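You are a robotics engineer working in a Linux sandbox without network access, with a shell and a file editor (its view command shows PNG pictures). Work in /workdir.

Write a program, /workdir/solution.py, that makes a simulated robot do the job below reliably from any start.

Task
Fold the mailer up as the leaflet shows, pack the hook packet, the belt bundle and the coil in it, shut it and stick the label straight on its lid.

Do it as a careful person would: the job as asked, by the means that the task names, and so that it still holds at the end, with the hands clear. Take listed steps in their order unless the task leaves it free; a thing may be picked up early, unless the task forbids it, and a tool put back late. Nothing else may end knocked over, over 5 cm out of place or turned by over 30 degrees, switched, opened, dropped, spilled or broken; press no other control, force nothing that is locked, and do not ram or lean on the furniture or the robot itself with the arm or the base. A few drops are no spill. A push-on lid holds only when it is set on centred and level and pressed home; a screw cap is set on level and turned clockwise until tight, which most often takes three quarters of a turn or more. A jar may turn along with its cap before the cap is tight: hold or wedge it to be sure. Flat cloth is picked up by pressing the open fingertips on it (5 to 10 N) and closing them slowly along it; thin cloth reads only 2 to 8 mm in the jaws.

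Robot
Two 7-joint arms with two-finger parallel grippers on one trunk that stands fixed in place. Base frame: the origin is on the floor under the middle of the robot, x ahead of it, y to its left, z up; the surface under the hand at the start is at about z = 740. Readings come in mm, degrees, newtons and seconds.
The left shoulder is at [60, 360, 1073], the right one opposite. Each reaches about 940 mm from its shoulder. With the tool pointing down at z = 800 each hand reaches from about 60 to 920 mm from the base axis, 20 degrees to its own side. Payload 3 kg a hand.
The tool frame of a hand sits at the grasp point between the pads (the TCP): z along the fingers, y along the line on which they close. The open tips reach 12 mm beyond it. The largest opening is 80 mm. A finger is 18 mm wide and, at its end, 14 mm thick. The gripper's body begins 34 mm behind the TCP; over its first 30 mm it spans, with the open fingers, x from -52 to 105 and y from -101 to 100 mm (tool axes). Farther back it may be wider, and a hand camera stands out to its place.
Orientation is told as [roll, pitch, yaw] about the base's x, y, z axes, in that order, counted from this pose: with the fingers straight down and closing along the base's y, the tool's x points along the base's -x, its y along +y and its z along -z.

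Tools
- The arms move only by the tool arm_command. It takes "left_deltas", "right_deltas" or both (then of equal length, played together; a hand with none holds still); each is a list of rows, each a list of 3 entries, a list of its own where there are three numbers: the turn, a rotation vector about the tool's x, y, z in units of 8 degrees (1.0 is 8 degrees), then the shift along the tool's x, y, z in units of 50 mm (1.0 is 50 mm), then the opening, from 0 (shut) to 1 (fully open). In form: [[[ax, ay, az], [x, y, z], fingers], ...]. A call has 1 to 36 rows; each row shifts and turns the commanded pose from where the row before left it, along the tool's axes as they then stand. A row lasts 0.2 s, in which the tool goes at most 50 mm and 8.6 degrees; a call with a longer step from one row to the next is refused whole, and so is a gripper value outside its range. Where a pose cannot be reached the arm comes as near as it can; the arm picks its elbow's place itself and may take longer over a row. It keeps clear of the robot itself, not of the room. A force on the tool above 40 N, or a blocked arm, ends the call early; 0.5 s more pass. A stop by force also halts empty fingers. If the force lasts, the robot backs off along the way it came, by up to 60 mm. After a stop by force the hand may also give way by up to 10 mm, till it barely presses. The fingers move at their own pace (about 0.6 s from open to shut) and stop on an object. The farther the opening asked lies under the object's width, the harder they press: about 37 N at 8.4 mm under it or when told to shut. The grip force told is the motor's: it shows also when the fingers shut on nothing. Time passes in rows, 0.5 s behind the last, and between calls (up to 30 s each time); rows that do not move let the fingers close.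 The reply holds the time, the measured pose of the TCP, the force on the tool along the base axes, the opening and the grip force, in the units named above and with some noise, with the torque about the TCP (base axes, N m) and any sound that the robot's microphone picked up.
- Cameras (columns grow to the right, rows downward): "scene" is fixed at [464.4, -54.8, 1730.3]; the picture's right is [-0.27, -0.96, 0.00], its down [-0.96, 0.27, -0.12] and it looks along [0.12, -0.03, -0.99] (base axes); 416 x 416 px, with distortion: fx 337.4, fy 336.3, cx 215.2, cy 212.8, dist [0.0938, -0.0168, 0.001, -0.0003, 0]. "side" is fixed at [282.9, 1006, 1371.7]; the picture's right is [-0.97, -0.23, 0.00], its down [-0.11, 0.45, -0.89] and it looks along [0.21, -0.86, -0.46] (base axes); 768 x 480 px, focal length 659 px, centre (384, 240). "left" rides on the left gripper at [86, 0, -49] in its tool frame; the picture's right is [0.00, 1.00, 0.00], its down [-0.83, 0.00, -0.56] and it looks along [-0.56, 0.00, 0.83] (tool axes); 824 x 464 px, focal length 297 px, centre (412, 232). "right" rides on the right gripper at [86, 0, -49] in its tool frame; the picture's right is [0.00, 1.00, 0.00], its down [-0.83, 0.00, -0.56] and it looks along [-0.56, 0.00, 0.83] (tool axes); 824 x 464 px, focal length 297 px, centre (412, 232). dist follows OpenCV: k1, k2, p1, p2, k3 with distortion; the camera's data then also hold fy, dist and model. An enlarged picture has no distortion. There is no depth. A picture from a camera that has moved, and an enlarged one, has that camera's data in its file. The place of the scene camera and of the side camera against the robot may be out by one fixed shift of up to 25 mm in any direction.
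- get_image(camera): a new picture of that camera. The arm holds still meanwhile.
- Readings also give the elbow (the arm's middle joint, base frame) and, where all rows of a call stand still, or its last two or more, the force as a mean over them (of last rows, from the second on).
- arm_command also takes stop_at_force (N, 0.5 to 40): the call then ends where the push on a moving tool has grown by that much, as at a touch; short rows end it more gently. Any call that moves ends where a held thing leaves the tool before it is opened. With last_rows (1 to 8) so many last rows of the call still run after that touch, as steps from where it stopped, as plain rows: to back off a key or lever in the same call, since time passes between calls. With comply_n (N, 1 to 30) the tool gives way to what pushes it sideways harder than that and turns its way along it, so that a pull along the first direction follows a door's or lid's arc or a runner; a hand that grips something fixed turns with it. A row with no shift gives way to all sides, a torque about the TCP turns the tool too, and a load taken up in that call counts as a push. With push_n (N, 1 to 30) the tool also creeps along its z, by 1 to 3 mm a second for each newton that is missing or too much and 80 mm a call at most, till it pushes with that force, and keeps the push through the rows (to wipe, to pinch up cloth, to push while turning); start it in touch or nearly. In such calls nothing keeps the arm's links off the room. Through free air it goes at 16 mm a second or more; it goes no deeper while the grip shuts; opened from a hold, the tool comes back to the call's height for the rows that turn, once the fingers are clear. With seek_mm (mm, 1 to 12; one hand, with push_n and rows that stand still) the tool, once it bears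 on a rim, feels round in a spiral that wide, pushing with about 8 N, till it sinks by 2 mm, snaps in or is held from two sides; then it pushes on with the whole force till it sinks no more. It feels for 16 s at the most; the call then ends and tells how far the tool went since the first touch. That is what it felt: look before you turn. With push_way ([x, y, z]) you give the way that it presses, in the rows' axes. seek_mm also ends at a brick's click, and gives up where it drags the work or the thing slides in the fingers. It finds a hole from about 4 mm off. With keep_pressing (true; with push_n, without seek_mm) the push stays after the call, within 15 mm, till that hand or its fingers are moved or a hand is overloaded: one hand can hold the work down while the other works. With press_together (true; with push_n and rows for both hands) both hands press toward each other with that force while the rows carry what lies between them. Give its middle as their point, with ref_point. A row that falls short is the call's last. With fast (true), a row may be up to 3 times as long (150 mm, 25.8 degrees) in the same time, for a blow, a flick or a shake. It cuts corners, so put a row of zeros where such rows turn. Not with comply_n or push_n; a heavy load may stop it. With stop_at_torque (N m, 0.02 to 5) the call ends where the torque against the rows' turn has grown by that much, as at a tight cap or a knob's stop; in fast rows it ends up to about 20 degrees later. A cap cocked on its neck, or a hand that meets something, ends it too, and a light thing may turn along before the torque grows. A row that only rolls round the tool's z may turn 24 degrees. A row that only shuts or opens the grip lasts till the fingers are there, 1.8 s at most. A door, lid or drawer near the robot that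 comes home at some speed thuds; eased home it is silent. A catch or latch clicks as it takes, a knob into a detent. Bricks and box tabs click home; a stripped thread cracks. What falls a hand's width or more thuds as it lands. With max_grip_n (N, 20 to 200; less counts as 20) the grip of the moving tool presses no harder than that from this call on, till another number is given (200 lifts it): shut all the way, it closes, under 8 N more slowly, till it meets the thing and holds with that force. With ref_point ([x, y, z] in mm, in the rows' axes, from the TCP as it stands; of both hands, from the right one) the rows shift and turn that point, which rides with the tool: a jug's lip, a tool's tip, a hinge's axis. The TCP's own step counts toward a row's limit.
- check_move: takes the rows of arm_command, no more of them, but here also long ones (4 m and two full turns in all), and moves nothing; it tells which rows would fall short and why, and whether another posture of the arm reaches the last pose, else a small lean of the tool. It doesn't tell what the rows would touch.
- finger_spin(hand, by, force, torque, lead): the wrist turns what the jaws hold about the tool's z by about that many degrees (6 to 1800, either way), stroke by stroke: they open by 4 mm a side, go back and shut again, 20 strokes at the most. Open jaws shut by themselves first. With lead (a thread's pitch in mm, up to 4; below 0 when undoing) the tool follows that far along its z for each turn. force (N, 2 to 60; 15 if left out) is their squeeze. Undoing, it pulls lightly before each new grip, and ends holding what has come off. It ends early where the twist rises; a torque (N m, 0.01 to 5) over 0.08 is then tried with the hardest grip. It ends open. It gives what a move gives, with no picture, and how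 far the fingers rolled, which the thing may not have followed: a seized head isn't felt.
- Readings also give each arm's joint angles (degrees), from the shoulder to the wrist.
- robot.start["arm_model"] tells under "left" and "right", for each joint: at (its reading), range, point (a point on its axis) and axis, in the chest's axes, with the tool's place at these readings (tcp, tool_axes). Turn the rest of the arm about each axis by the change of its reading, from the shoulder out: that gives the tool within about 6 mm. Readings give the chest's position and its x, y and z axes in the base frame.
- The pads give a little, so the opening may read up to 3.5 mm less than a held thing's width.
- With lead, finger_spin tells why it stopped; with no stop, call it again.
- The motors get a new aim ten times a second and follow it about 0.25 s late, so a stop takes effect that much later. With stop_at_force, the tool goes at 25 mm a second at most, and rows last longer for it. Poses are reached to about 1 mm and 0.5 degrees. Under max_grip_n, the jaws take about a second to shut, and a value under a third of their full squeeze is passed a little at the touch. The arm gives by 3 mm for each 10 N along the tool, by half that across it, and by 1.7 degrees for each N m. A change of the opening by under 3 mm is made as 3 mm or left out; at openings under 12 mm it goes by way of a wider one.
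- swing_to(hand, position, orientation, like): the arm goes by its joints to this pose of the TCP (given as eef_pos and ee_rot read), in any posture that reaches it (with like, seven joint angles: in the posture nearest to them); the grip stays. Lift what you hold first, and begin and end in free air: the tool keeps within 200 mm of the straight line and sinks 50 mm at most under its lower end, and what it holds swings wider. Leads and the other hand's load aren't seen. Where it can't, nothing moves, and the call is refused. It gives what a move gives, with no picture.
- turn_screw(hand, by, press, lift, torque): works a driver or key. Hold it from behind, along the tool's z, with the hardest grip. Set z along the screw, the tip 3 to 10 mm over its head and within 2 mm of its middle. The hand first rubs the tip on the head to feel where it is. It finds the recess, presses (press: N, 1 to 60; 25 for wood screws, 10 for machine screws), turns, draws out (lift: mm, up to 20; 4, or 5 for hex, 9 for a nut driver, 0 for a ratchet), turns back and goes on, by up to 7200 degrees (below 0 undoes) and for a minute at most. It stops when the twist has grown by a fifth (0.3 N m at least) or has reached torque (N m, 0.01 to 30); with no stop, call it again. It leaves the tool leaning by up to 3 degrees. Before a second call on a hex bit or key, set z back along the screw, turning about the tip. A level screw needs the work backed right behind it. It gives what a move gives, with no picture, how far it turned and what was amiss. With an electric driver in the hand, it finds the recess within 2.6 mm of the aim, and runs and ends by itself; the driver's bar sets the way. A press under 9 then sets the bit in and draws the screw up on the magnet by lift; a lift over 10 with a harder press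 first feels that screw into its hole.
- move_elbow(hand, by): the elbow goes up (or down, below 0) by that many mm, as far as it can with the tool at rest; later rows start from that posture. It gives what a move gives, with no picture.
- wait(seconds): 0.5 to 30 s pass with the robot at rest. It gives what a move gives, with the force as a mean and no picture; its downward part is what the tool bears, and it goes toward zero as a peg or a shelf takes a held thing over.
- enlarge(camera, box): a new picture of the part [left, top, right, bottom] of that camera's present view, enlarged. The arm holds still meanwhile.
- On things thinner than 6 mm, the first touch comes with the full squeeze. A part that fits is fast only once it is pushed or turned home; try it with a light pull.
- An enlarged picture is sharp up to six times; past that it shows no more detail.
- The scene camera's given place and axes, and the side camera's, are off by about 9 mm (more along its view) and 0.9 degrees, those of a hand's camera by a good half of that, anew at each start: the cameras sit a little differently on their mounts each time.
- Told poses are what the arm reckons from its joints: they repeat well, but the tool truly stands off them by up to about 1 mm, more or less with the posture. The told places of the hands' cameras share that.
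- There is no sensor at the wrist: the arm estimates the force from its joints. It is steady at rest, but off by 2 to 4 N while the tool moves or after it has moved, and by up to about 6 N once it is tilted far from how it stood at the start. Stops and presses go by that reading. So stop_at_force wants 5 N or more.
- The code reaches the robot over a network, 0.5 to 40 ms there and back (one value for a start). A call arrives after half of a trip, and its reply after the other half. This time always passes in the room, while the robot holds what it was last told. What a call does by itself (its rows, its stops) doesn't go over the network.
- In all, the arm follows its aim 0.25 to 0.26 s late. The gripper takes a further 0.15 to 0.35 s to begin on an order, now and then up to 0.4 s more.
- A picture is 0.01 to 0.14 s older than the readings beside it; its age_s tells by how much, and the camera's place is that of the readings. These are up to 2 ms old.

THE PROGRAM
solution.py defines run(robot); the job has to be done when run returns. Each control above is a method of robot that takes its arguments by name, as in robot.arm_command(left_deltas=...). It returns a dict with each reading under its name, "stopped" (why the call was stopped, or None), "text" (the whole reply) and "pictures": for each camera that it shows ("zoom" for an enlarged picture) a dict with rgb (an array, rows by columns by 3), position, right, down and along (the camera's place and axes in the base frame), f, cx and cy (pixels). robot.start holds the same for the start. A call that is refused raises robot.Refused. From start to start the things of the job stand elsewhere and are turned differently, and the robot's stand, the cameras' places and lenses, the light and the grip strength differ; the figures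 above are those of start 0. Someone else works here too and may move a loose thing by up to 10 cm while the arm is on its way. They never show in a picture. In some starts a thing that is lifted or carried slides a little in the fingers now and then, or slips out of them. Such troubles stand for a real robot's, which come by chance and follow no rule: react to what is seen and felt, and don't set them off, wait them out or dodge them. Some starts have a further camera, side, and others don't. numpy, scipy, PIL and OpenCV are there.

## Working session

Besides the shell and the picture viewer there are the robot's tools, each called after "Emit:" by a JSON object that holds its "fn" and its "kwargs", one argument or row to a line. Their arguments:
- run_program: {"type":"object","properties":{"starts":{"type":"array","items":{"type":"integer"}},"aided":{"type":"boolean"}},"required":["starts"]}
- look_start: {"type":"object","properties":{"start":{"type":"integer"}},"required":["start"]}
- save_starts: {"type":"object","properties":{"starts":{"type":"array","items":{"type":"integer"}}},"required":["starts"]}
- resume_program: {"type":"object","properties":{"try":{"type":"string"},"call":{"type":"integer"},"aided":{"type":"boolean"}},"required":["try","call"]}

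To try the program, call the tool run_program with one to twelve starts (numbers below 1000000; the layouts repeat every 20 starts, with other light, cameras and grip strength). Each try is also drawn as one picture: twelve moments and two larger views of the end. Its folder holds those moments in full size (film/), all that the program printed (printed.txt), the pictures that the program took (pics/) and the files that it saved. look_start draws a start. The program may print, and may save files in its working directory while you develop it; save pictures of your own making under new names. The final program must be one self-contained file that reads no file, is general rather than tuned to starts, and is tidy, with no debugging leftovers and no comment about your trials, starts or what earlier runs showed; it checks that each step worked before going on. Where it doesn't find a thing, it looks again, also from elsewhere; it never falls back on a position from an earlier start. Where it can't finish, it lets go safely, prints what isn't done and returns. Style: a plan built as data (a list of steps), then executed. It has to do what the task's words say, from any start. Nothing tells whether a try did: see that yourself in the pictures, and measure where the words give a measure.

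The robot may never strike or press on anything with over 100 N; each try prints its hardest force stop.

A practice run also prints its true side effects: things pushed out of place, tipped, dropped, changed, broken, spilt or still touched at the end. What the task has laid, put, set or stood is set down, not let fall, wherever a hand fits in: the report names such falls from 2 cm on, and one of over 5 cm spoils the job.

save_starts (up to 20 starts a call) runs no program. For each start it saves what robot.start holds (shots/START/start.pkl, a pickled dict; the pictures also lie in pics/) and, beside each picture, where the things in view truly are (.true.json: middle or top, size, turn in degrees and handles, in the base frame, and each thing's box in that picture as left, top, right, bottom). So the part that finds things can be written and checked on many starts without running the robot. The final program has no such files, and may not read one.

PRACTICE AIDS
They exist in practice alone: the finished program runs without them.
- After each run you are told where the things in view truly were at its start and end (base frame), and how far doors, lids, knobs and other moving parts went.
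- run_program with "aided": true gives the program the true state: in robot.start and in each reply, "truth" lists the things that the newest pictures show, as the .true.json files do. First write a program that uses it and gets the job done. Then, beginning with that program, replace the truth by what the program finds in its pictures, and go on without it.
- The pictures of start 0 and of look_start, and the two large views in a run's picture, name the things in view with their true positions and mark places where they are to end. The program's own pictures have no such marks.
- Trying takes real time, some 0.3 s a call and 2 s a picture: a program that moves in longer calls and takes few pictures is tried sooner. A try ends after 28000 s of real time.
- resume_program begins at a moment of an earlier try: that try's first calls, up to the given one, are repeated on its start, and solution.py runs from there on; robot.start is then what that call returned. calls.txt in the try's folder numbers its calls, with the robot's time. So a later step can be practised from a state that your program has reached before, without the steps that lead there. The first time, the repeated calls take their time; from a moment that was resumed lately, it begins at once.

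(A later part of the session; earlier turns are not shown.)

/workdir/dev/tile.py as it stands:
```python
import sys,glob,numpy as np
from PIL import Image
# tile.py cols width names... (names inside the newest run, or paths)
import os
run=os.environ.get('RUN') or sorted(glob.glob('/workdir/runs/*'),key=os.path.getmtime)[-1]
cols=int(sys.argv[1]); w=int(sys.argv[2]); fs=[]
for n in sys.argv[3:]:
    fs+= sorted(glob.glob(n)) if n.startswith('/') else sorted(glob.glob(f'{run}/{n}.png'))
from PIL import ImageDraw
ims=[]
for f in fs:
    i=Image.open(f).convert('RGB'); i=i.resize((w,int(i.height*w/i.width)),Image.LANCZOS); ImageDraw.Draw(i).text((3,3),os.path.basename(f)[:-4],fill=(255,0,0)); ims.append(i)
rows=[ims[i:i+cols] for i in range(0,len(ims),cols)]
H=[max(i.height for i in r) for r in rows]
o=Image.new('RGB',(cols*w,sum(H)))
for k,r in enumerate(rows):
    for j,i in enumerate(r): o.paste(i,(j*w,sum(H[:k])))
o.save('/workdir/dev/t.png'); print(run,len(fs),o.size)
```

Emit:
{"fn": "resume_program", "kwargs": {
  "try": "runs/066_start0",
  "call": 239,
  "aided": true
}}

```text
start 0: the program ran to its end; ended at 572 s after 19 calls; force stops 0; side effects: none; picture: runs/067_start0/film.png
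truly, at the start (base frame, mm): mailer middle [458.0, -29.0, 741.0], turned -102.0 degrees; hook packet middle [670.0, 162.0, 748.0], turned -180.0 degrees; mailer inside top [462.0, -30.0, 743.0], turned -102.0 degrees; belt bundle middle [433.0, 276.0, 748.0], turned 98.0 degrees; coil middle [629.0, 254.0, 748.0], turned -105.0 degrees; label middle [618.0, -351.0, 815.0], turned -90.0 degrees; mailer left inner wall middle [501.0, 179.0, 741.0], turned to 0.0 degrees (shut 90.0, open 0.0); mailer right back ear middle [518.0, -168.0, 741.0], turned to 0.0 degrees (shut 90.0, open 0.0); mailer right wall top middle [422.0, -202.0, 741.0], turned to 0.0 degrees (shut 90.0, open 0.0); mailer right outer wall middle [430.0, -164.0, 741.0], turned to -0.0 degrees (shut 90.0, open 0.0); mailer left wall top middle [494.0, 143.0, 741.0], turned to 0.0 degrees (shut 90.0, open 0.0); mailer right inner wall middle [414.0, -238.0, 741.0], turned to 0.0 degrees (shut 90.0, open 0.0); mailer right lid wing middle [605.0, -180.0, 741.0], turned to 0.0 degrees (shut 90.0, open 0.0); mailer left outer wall middle [486.0, 106.0, 741.0], turned to -0.0 degrees (shut 90.0, open 0.0); mailer right front ear middle [347.0, -133.0, 741.0], turned to -0.0 degrees (shut 90.0, open 0.0); mailer left front ear middle [398.0, 110.0, 741.0], turned to -0.0 degrees (shut 90.0, open 0.0)
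truly, at the end (base frame, mm): mailer middle [472.0, 2.0, 741.0], turned -92.0 degrees; hook packet middle [471.0, 2.0, 751.0], turned -1.0 degrees; mailer inside top [476.0, 2.0, 743.0], turned -92.0 degrees; belt bundle middle [471.0, -52.0, 751.0], turned 100.0 degrees; coil middle [475.0, 59.0, 751.0], turned -18.0 degrees; label middle [618.0, -351.0, 815.0], turned -90.0 degrees; mailer right back ear middle [499.0, -99.0, 774.0], turned to 89.5 degrees (shut 90.0, open 0.0); mailer right wall top middle [469.0, -98.0, 811.0], turned to 88.9 degrees (shut 90.0, open 0.0); label feeder middle [656.0, -352.0, 777.0], turned -90.0 degrees; mailer right outer wall middle [469.0, -101.0, 776.0], turned to 89.6 degrees (shut 90.0, open 0.0); mailer right inner wall middle [469.0, -94.0, 777.0], turned to 90.5 degrees (shut 90.0, open 0.0); mailer right lid wing middle [471.0, -88.0, 783.0], turned to 93.2 degrees (shut 90.0, open 0.0); mailer back wall middle [526.0, 1.0, 776.0], turned to 91.0 degrees (shut 90.0, open 0.0); mailer lid middle [473.0, 2.0, 808.0], turned to 91.5 degrees (shut 90.0, open 0.0); mailer left wall top middle [475.0, 102.0, 810.0], turned to 93.6 degrees (shut 90.0, open 0.0); mailer left outer wall middle [475.0, 106.0, 776.0], turned to 89.6 degrees (shut 90.0, open 0.0)
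truly, parts that move: mailer left inner wall turns from 90 (shut) to 0 (open) degrees: 0 at the start, 0 to 91.1 on the way, 85.8 at the end; mailer right back ear turns from 90 (shut) to 0 (open) degrees: 0 at the start, 0 to 89.5 on the way, 89.5 at the end; mailer right wall top turns from 90 (shut) to 0 (open) degrees: 0 at the start, 0 to 89.9 on the way, 88.9 at the end; mailer right outer wall turns from 90 (shut) to 0 (open) degrees: -0 at the start, -0 to 89.6 on the way, 89.6 at the end; mailer left wall top turns from 90 (shut) to 0 (open) degrees: 0 at the start, 0 to 94.8 on the way, 93.6 at the end; mailer right inner wall turns from 90 (shut) to 0 (open) degrees: 0 at the start, 0 to 90.5 on the way, 90.5 at the end; mailer right lid wing turns from 90 (shut) to 0 (open) degrees: 0 at the start, -0.9 to 158.2 on the way, 93.2 at the end; mailer left outer wall turns from 90 (shut) to 0 (open) degrees: -0 at the start, -0 to 90.4 on the way, 89.6 at the end
529.5 60 F[0, 2, 3] w38.9 tip[51.3, -22.2, 96.9] err[-0.8, -0.3, -0.6] > [479, 4, 741] -89.0  llw=93 lid=58 rlw=93 tf=117
530.7 66 F[0, 2, 4] w38.4 tip[51.6, -23.6, 89.1] err[-0.4, 0.8, -0.3] > [480, 4, 741] -89.0  llw=93 lid=64 rlw=93 tf=116
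532.0 opened F[-1, 3, 2] w47.6 > [480, 3, 741] -89.0  llw=93 lid=65 rlw=93 tf=106
533.3 opened F[1, 2, 3] w77.7 > [472, 2, 741] -92.0  llw=93 lid=65 rlw=93 tf=106
534.5 78 F[0, 0, 6] w77.5 tip[51.6, -52.4, 85.3] err[-0.4, 0.7, -1.2] > [472, 2, 741] -92.0  llw=93 lid=76 rlw=93 tf=101
535.6 86 F[-1, 2, 2] w77.5 tip[51.7, -54.0, 76.7] err[-0.4, 0.7, -0.2] > [472, 2, 741] -92.0  llw=93 lid=84 rlw=93 tf=95
536.7 92 F[-1, 1, 2] w77.5 tip[51.6, -54.4, 69.4] err[-0.5, 0.6, -0.2] > [472, 2, 741] -92.0  llw=93 lid=91 rlw=93 tf=89
537.9 95 F[-2, 3, 9] w77.5 tip[51.5, -54.3, 68.0] err[-0.6, 0.4, 2.1] > [472, 2, 741] -92.0  llw=93 lid=92 rlw=93 tf=88
551.8 shut F[0, 2, 0] w77.5 > [472, 2, 741] -92.0  lid=92 rlw=93 tf=88
562.3 later > [472, 2, 741] -92.0  lid=92 rlw=93 tf=88
{'name': 'label', 'centre': [618.0, -351.0, 815.0], 'size': [60.0, 90.0, 0.0], 'yaw': -90.0, 'tilt': 0, 'foot_top_z': [814.0, 816.0]} {'name': 'label feeder', 'centre': [656.0, -352.0, 777.0], 'size': [120.0, 118.0, 75.0], 'yaw': -90.0, 'tilt': 0, 'foot_top_z': [740.0, 815.0]}
```

```bash
cd /workdir && ls runs | tail -5 && python3 dev/tile.py 2 700 x l1 l2 l3
```

```text
063_start0
064_start0
065_start0
066_start0
067_start0
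/workdir/runs/067_start0 4 (1400, 874)
```

```bash
cd /workdir && cat src/a_motion.py src/b_model.py
```

```text
"""Folds a die-cut mailer, packs three things in it, shuts it and labels it."""
from dataclasses import dataclass, field, replace

import cv2
import numpy as np
from scipy.optimize import least_squares
from scipy.spatial.transform import Rotation

HANDS = {-1: "left", 1: "right"}
UP = np.array([0.0, 0.0, 1.0])
TIP = 12.0           # the fingertips reach this far beyond the TCP
OPEN = 80.0          # largest opening
TOOL_DOWN = np.diag([-1.0, 1.0, -1.0])
CAMERA_MIDDLE = {-1: 125.0, 1: 235.0}   # middle of the wrist's range, as the heading of the hand camera


class Failed(Exception):
    """A step did not come off."""


# ---------------------------------------------------------------- geometry

def turn(vector):
    """The rotation matrix of a rotation vector in degrees."""
    return Rotation.from_rotvec(np.asarray(vector, float), degrees=True).as_matrix()


def turn_of(matrix):
    return Rotation.from_matrix(matrix).as_rotvec(degrees=True)


def about_x(angle):
    return turn([angle, 0, 0])


def about_y(angle):
    return turn([0, angle, 0])


def about_z(angle):
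    return turn([0, 0, angle])


def ray(angle):
    return np.array([np.cos(np.radians(angle)), np.sin(np.radians(angle))])


def heading(vector):
    return np.degrees(np.arctan2(vector[1], vector[0]))


def wrap(angle, period=360.0):
    return (angle + period / 2) % period - period / 2


def norm(vector):
    return np.linalg.norm(vector, axis=-1)


def tool(camera, lean=0.0, toward=0.0):
    """Tool axes: fingers down, the camera standing out at one heading, the hand's top leaning toward another."""
    return turn([*(lean * ray(toward + 90)), 0]) @ about_z(camera + 180) @ TOOL_DOWN


def split_tool(axes, side):
    """Tool axes as [lean about x, lean about y, camera heading], the heading within that wrist's range."""
    normal = np.cross(UP, -axes[:, 2])
    lean = normal / max(norm(normal), 1e-9) * np.degrees(np.arctan2(norm(normal), -axes[2, 2]))
    camera = heading((turn(lean).T @ axes)[:, 0])
    return np.array([*lean[:2], CAMERA_MIDDLE[side] + wrap(camera - CAMERA_MIDDLE[side])])


def join_tool(parts):
    return turn([*parts[:2], 0]) @ tool(parts[2])


@dataclass
class Way:
    """A waypoint of one hand: TCP, tool axes, opening in mm; what is None stays as it is."""
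    point: np.ndarray = None
    axes: np.ndarray = None
    gap: float = None
    rows: int = 1


@dataclass
class Frame:
    """A place with axes of its own."""
    origin: np.ndarray
    axes: np.ndarray

    @classmethod
    def level(cls, x, y, z, yaw):
        return cls(np.array([x, y, z], float), about_z(yaw))

    @property
    def yaw(self):
        return heading(self.axes[:, 0])

    def point(self, local):
        return np.asarray(local, float) @ self.axes.T + self.origin

    def local(self, point):
        return (np.asarray(point, float) - self.origin) @ self.axes

    def turned(self, rotation, pivot):
        """This frame after a rotation about a point, both told in its own axes."""
        return Frame(self.point(pivot - rotation @ pivot), self.axes @ rotation)

    def way(self, local, axes, gap=None, at=(0, 0, TIP), rows=1):
        """The waypoint that brings the tool's point `at` to a place in this frame."""
        axes = self.axes @ axes
        return Way(self.point(local) - axes @ np.asarray(at, float), axes, gap, rows)


# ---------------------------------------------------------------- arms

def eased(length, top, gentle):
    """Shares of a stretch for its rows: short steps at both ends, none over `top`."""
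    count = 1
    while True:
        rank = np.minimum(np.arange(count) + 1.4, np.arange(count)[::-1] + 1.0)
        steps = np.minimum(top, gentle * rank ** 1.2)
        if steps.sum() >= length:
            return np.cumsum(steps) / steps.sum()
        count += 1


class Arms:
    """Moves the hands through waypoints given in the base frame. A side is -1 (left) or 1 (right)."""

    def __init__(self, robot):
        self.robot = robot
        self.last = dict(robot.start)
        self.aim = {side: self.pose(side) for side in HANDS}
        self.gap = {side: min(OPEN, self.width(side)) for side in HANDS}

    def note(self, reply):
        self.last.update(reply)
        return reply

    def read(self, side, name):
        return np.array(self.last[f"{HANDS[side]}_{name}"], float)

    def pose(self, side):
        axes = Rotation.from_euler("xyz", self.read(side, "ee_rot"), degrees=True).as_matrix()
        return self.read(side, "eef_pos"), axes @ TOOL_DOWN

    def tip(self, side):
        point, axes = self.pose(side)
        return point + TIP * axes[:, 2]

    def width(self, side):
        return float(self.read(side, "width"))

    def miss(self, side):
        """How far the hand stands from its aim, in mm; a degree counts as a millimetre."""
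        (point, axes), (aim, aim_axes) = self.pose(side), self.aim[side]
        return max(norm(point - aim), norm(turn_of(axes.T @ aim_axes)))

    def poses(self, paths):
        """The (TCP, axes, opening) of each row for each hand; the hands reach their n-th waypoints together."""
        now = {side: (*self.aim[side], self.gap[side]) for side in paths}
        rows = {side: [] for side in paths}
        for index in range(max(map(len, paths.values()))):
            legs, length, least = {}, 0.0, 1
            for side, path in paths.items():
                way = path[index] if index < len(path) else Way()
                point, axes, gap = now[side]
                now[side] = tuple(old if new is None else new
                                  for old, new in zip(now[side], (way.point, way.axes, way.gap)))
                parts = split_tool(axes, side)
                change = split_tool(now[side][1], side) - parts
                legs[side] = (point, now[side][0] - point, parts, change)
                length = max(length, norm(legs[side][1]), 5.6 * np.hypot(norm(change[:2]), change[2]))
                least = max(least, way.rows)
            shares = eased(length, 40.0, 12.0)
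            if len(shares) < least:
                shares = np.arange(1, least + 1) / least
            for side, (point, shift, parts, change) in legs.items():
                rows[side] += [(point + k * shift, join_tool(parts + k * change), now[side][2]) for k in shares]
        return rows

    def send(self, paths, **options):
        """Plays the paths; gives the reason if a call was stopped."""
        rows = self.poses(paths)
        for first in range(0, len(next(iter(rows.values()))), 36):
            deltas = {}
            for side in rows:
                deltas[f"{HANDS[side]}_deltas"] = listed = []
                for point, axes, gap in rows[side][first:first + 36]:
                    before, before_axes = self.aim[side]
                    listed.append([(turn_of(before_axes.T @ axes) / 8).tolist(),
                                   (before_axes.T @ (point - before) / 50).tolist(),
                                   float(np.clip(gap / OPEN, 0, 1))])
                    self.aim[side], self.gap[side] = (point, axes), gap
            stopped = self.note(self.robot.arm_command(**deltas, **options))["stopped"]
            if stopped or "push_n" in options:
                for side in rows:
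                    self.aim[side] = self.pose(side)
            if stopped:
                return stopped
        return None

    def work(self, paths, **options):
        """A move that touches things on its way, but is not meant to be stopped."""
        stopped = self.send(paths, **options)
        if stopped:
            raise Failed(stopped)

    def travel(self, paths):
        """A move that ends in free air, where the hands have to arrive."""
        self.work(paths)
        goals = {side: Way(*self.aim[side]) for side in paths}
        for attempt in range(3):
            late = [side for side in paths if self.miss(side) > 1.5]
            if not late:
                return
            if attempt:
                self.aim.update({side: self.pose(side) for side in late})
            self.work({side: [goals[side], Way()] for side in late})
        if any(self.miss(side) > 4 for side in paths):
            raise Failed("a hand did not get where it was sent")

    def press(self, side, force, keep=True):
        """Presses along the fingers, starting from just above the surface."""
        self.work({side: [Way(rows=6)]}, push_n=force, keep_pressing=keep)

    def wait(self, seconds):
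        self.note(self.robot.wait(seconds=seconds))

    def picture(self, camera, box=None):
        if box is None:
            return self.note(self.robot.get_image(camera=camera))["pictures"][camera]
        return self.note(self.robot.enlarge(camera=camera, box=[int(v) for v in box]))["pictures"]["zoom"]



# ---------------------------------------------------------------- the mailer

CARD = 3.0
HALF_DEPTH = 54.0    # from the middle of the base to the creases of the front and back walls
WALL = 69.0


def both_halves(points):
    """The outline that is made of these points and their mirror images across the middle line."""
    return points + [(-u, v) for u, v in points[::-1]]


def panels():
    """Each panel of the flat blank as (parent, heading away from its crease, the crease's distance, outline).

    The mailer's frame has its origin under the middle of the base, u to the right and v toward the lid."""
    corner = [(67.5 + 20 * np.cos(a), 271 + 20 * np.sin(a)) for a in np.radians([0, 22, 45, 68, 90])]
    notch = [(11 * np.cos(a), -122 + 11 * np.sin(a)) for a in np.radians([0, 35, 70])]
    ear = [(100, 58), (150, 58), (150, 105), (125, 119), (100, 121)]
    table = {
        "base": (None, 0, 0, both_halves([(103, -54), (103, 54)])),
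        "front": ("base", -90, 54, both_halves([(100, -54), (100, -122)] + notch)),
        "back": ("base", 90, 54, both_halves([(100, 54), (100, 123)])),
        "lid": ("back", 90, 123, both_halves([(92, 123), (92, 228)])),
        "flap": ("lid", 90, 228, both_halves([(87.5, 228)] + corner)),
    }
    for side in HANDS:
        for name, parent, reach, outline in [
            ("wing", "lid", 92, [(92, 127), (112, 135), (133, 149), (152, 171), (152, 202), (92, 223)]),
            ("front ear", "front", 100, [(u, -v) for u, v in ear]),
            ("back ear", "back", 100, ear),
            ("outer", "base", 103, [(103, -55.5), (172, -55.5), (172, 55.5), (103, 55.5)]),
            ("top", ("outer", side), 172, [(172, -51), (179, -51), (179, 51), (172, 51)]),
            ("inner", ("top", side), 179, [(179, -51), (247.5, -48), (247.5, 48), (179, 51)]),
        ]:
            table[name, side] = (parent, 90 - 90 * side, reach, [(side * u, v) for u, v in outline])
    return table


PANELS = panels()


def folded(panel, folds):
    """Rotation and shift that take a panel's points from the flat blank to where these folds put them."""
    parent, outward, reach, _ = PANELS[panel]
    if parent is None:
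        return np.eye(3), np.zeros(3)
    rotation, shift = folded(parent, folds)
    crease = np.array([*(reach * ray(outward)), CARD / 2])
    own = turn([*(folds.get(panel, 0.0) * ray(outward - 90)), 0])
    return rotation @ own, rotation @ (crease - own @ crease) + shift


def panel_point(panel, flat, folds):
    """Where a point (u, v, height over the middle of the card) of a panel lies in the mailer's frame."""
    rotation, shift = folded(panel, folds)
    return (np.asarray(flat, float) + [0, 0, CARD / 2]) @ rotation.T + shift


def pinch(panel, flat, inward, camera, folds):
    """Fingertip place and tool axes of a pinch on a panel; the headings are those in the flat blank."""
    x, z = np.array([*ray(camera), 0]), np.array([*ray(inward), 0])
    return panel_point(panel, [*flat, 0], folds), folded(panel, folds)[0] @ np.column_stack([x, np.cross(z, x), z])
```

View /workdir/dev/t.png

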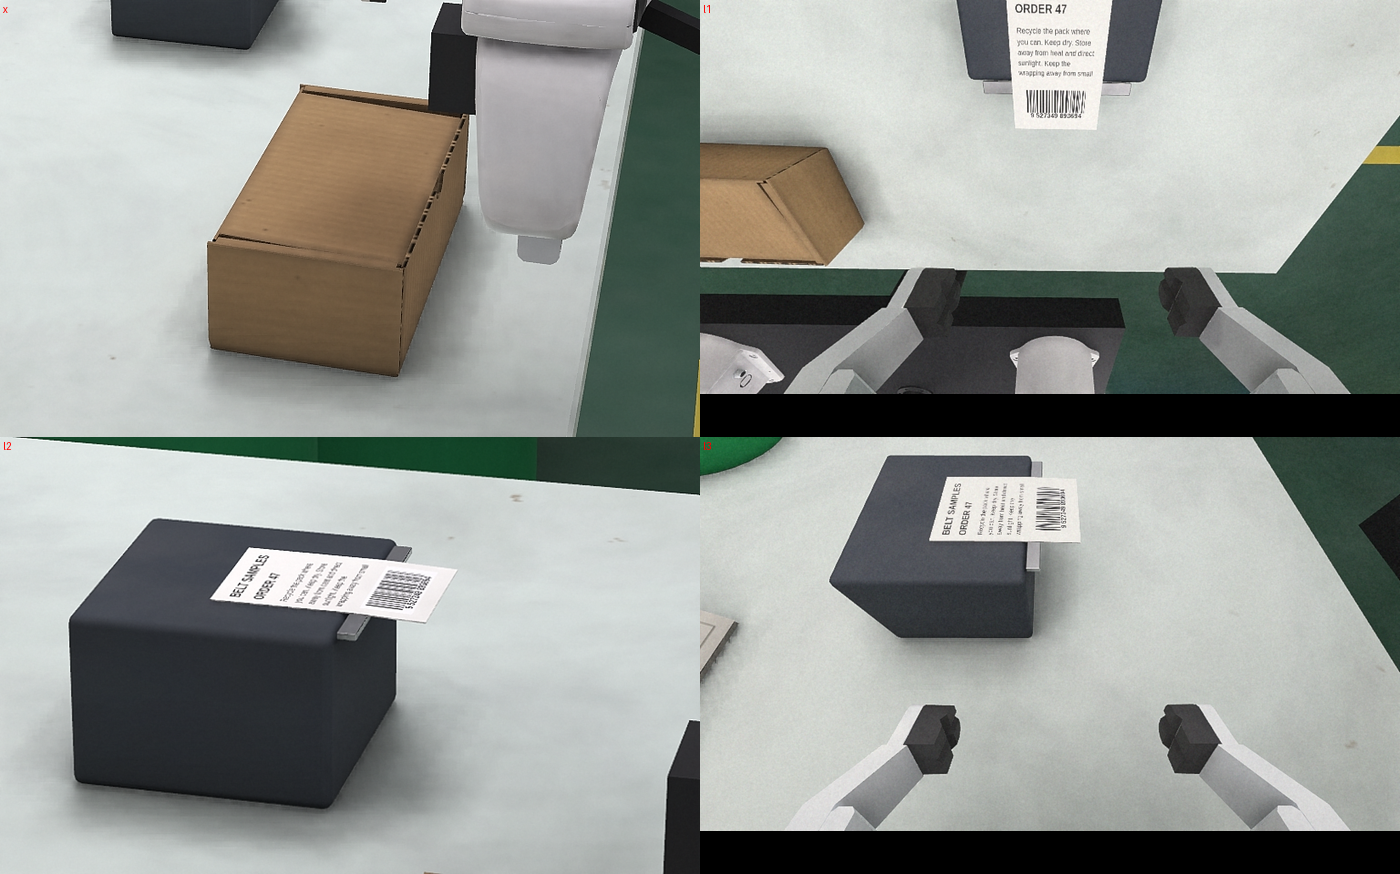

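```bash
cd /workdir; cat dev/e5.py; sed -n '/^def exp/,$p' runs/067_start0/solution.py; tail -12 runs/067_start0/calls.txt
```

```text
def pack(a,F,name,u):
    t=truth(a)[name] if name in truth(a) else ITEMS[name]
    w=min(t['size'][:2]); T=Frame.level(*t['centre'][:2],740.4,F.yaw)
    if u==0: T=Frame.level(*t['centre'][:2],740.4,F.yaw+wrap(t['yaw']-90-F.yaw,180))
    h=4 if u else 7; C=tool(-90 if u>0 else 180 if u else 90); via=F.way((-280,-10,130),tool(-90))
    a.travel({L:[via,T.way((-30,0,130),C,w+20),T.way((0,0,60),C),T.way((0,0,h),C)]})
    a.work({L:[Way(gap=0,rows=5)]}); st(a,name,L)
    s=np.sign(u); A=about_y(-s*15)@tool(-90); z=17 if u else 28
    a.travel({L:[T.way((0,0,60),C),T.way((-60,0,115),C),via,F.way((u*.6,0,115),A),F.way((u*.8,2,70),A),F.way((u,2,z),A)]}); st(a,'in',L,F)
    a.work({L:[Way(gap=w+6,rows=4)]}); print(truth(a).get(name))
    if u:
        a.work({L:[F.way((u+s*3,2,z+1),A,w-8,rows=4),F.way((u-s*2,2,z+4),A,w+4,rows=3)]}); print(truth(a).get(name))
    a.travel({L:[F.way((u*.8,2,70),A),F.way((u*.6,2,130),A)]}); st(a,'out',L); print(truth(a).get(name))
def panel(F,name,folds):
    r,t=folded(name,folds); return Frame(F.point(t),F.axes@r)
def wingway(G,s,u,n,gap,al=70,rows=2,v=184):
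    # n: outer face of the front finger over the lid's middle
    x,z=np.array([*ray(-90+s*(90-al)),0]),np.array([*ray(-90-s*al),0]); ax=np.column_stack([x,np.cross(z,x),z])
    return G.way((s*u,v,1.5+n-14-gap/2),ax,gap,rows=rows)
def wing(a,F,s,lid=-28):
    G=panel(F,'lid',{'back':90,'lid':lid}); W=lambda *q,**k: wingway(G,s,*q,**k)
    a.travel({s:[F.way((s*190,70,230),tool(90-90*s),0),W(150,-22,0,30,v=250),W(130,-22,0,35)]}); st(a,'behind',s); joints(a)
    for q in [(130,20,0,35),(124,48,0,40),(110,60,0,50),(100,58,50,60),(80,54,46),(66,50,40),(62,34,17)]:
        r=a.send({s:[W(*q,rows=4)]}); st(a,(q,(r or '')[:20]),s)
    a.wait(6); a.work({s:[W(62,55,50,rows=4)]}); a.travel({s:[W(105,70,70,60),W(135,70,70,35,v=240),F.way((s*190,50,260),tool(90-90*s),70)]}); st(a,'off',s)
def sidehold(F,s,gap=0,back=0,rows=1,down=0): return F.way((s*99.7,-27,54-down),tool(-90,32,-90),gap,at=(0,0,TIP+back),rows=rows)
def grabside(a,F,s):
    a.travel({s:[sidehold(F,s,40,80),sidehold(F,s,40)]}); a.work({s:[sidehold(F,s,0,rows=6),sidehold(F,s,rows=4,down=7)]}); st(a,'holding',s)
def flap(a,F,s,lid=-33):
    A=lambda l,f,gap,back=0,rows=1: F.way(*pinch('flap',(s*52,270),-90,90-90*s,{'back':90,'lid':l,'flap':f}),gap,at=(0,0,TIP+back),rows=rows)
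    a.travel({s:[F.way((s*120,100,290),tool(90-90*s),70),A(lid,0,70,60),A(lid,0,70)]}); a.work({s:[A(lid,0,0,rows=6)]}); st(a,'flap',s)
    for q in [(-42,35),(-45,70),(-45,100)]: a.work({s:[A(*q,0,rows=3)]}); st(a,q,s,F)
    joints(a); a.wait(3); a.work({s:[A(-38,58,0,rows=3),A(-38,58,30,rows=4)]}); a.travel({s:[A(-38,58,30,50)]}); st(a,'off',s)
def fork(F,s,l,f,gap,hand=None,off=0,rows=3,r=35,u=52):
    # inner corner of the front finger on the flap; hand: lean toward the robot
    p=panel_point('flap',(s*u,228+r,-1.5-off),{'back':90,'lid':l,'flap':f}); ax=tool(90-90*s,l-30 if hand is None else hand,-90)
    return F.way(p,ax,gap,at=(0,-np.sign(ax[1,1])*gap/2,TIP),rows=rows)
def heel(F,s,l,gap,hand,rows=3,r=35,u=52):
    # inner corner of the rear finger on the lid
    p=panel_point('lid',(s*u,228-r,-1.5),{'back':90,'lid':l}); ax=tool(90-90*s,hand,-90)
    return F.way(p,ax,gap,at=(0,np.sign(ax[1,1])*gap/2,TIP),rows=rows)
def shut(a,F,s):
    K=lambda *q,**k: fork(F,s,*q,**k)
    a.travel({s:[F.way((s*52,130,290),tool(90-90*s,-20,-90),55),K(-38,55,55,-32,30,rows=1)]}); st(a,'behind',s)
    for q in [(-33,57),(-22,70),(-12,88),(-5,105),(-2,120)]: a.work({s:[K(*q,55,-32)]}); st(a,q,s)
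    a.work({s:[K(-2,120,38,rows=4)]}); st(a,'caught',s)
    a.work({-s:[sidehold(F,-s,40,rows=4)]}); a.travel({-s:[sidehold(F,-s,40,60),F.way((-s*260,-140,200),tool(-90),40)]}); st(a,'free',s)
    zoom(a,'side','v',F.point((0,30,100)),130)
    for l in (15,30,42,49,54): a.work({s:[K(l,120,38)]}); st(a,l,s,F)
    zoom(a,'side','w',F.point((0,0,80)),130)
    a.work({s:[heel(F,s,60,78,15,rows=5)]}); st(a,'opened',s)
    for l in (70,80,88,92): a.work({s:[heel(F,s,l,78,max(0,80-l)*.7)]}); st(a,l,s,F)
    a.wait(8); a.travel({s:[F.way((s*52,-30,160),tool(90-90*s),78)]}); st(a,'shut',s); zoom(a,'side','x',F.point((0,0,50)),130)

HOME={-1:[6.8,-12.1,4.7,139.7,1.3,52.3,10.7],1:[10.2,-14.9,9.3,139.6,2.8,55.1,18.0]}
def home(a,s,w):
    rot=Rotation.from_matrix(w.axes@TOOL_DOWN).as_euler('xyz',degrees=True)
    a.note(a.robot.swing_to(hand=HANDS[s],position=w.point.tolist(),orientation=rot.tolist(),like=HOME[s])); a.aim[s]=a.pose(s); print('%.1f'%a.last['time'],extra(a)); joints(a)
def exp(a):
    F=Frame.level(476,4,740.4,-89.4); s=R; a.gap[R]=38; K=lambda *q,**k: fork(F,s,*q,**k)
    for l in (60,66): a.work({s:[K(l,120,38)]}); st(a,l,s,F)
    a.work({s:[heel(F,s,66,48,24,rows=4)]}); st(a,'opened',s)
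    a.work({s:[heel(F,s,69,78,8,rows=4)]}); st(a,'opened',s)
    for l in (78,86,92,95): a.work({s:[heel(F,s,l,78,0)]}); st(a,l,s,F)
    a.wait(10); a.travel({s:[F.way((s*52,-55,160),tool(90-90*s),78)]}); st(a,'shut',s); a.wait(10); st(a,'later'); zoom(a,'side','x',F.point((0,0,50)),130)
    T=Frame.level(618,-351,815,-90)
    a.travel({R:[T.way((0,-60,120),tool(90),80)]}); snap(a,'right','l1'); zoom(a,'side','l2',T.point((0,0,-20)),90); print(truth(a)['label'],truth(a)['label feeder'])
    a.travel({R:[T.way((-150,-20,120),tool(90),80),T.way((-130,-30,10),tool(180,60,180)@about_z(180),80)]}); snap(a,'right','l3')
247 537.9 s arm_command
248 548.4 s wait
249 549.9 s arm_command
250 550.8 s arm_command
251 551.8 s arm_command
252 562.3 s wait
253 562.3 s enlarge
254 566.1 s arm_command
255 566.2 s get_image
256 566.6 s enlarge
257 572.1 s arm_command
258 572.1 s get_image
```

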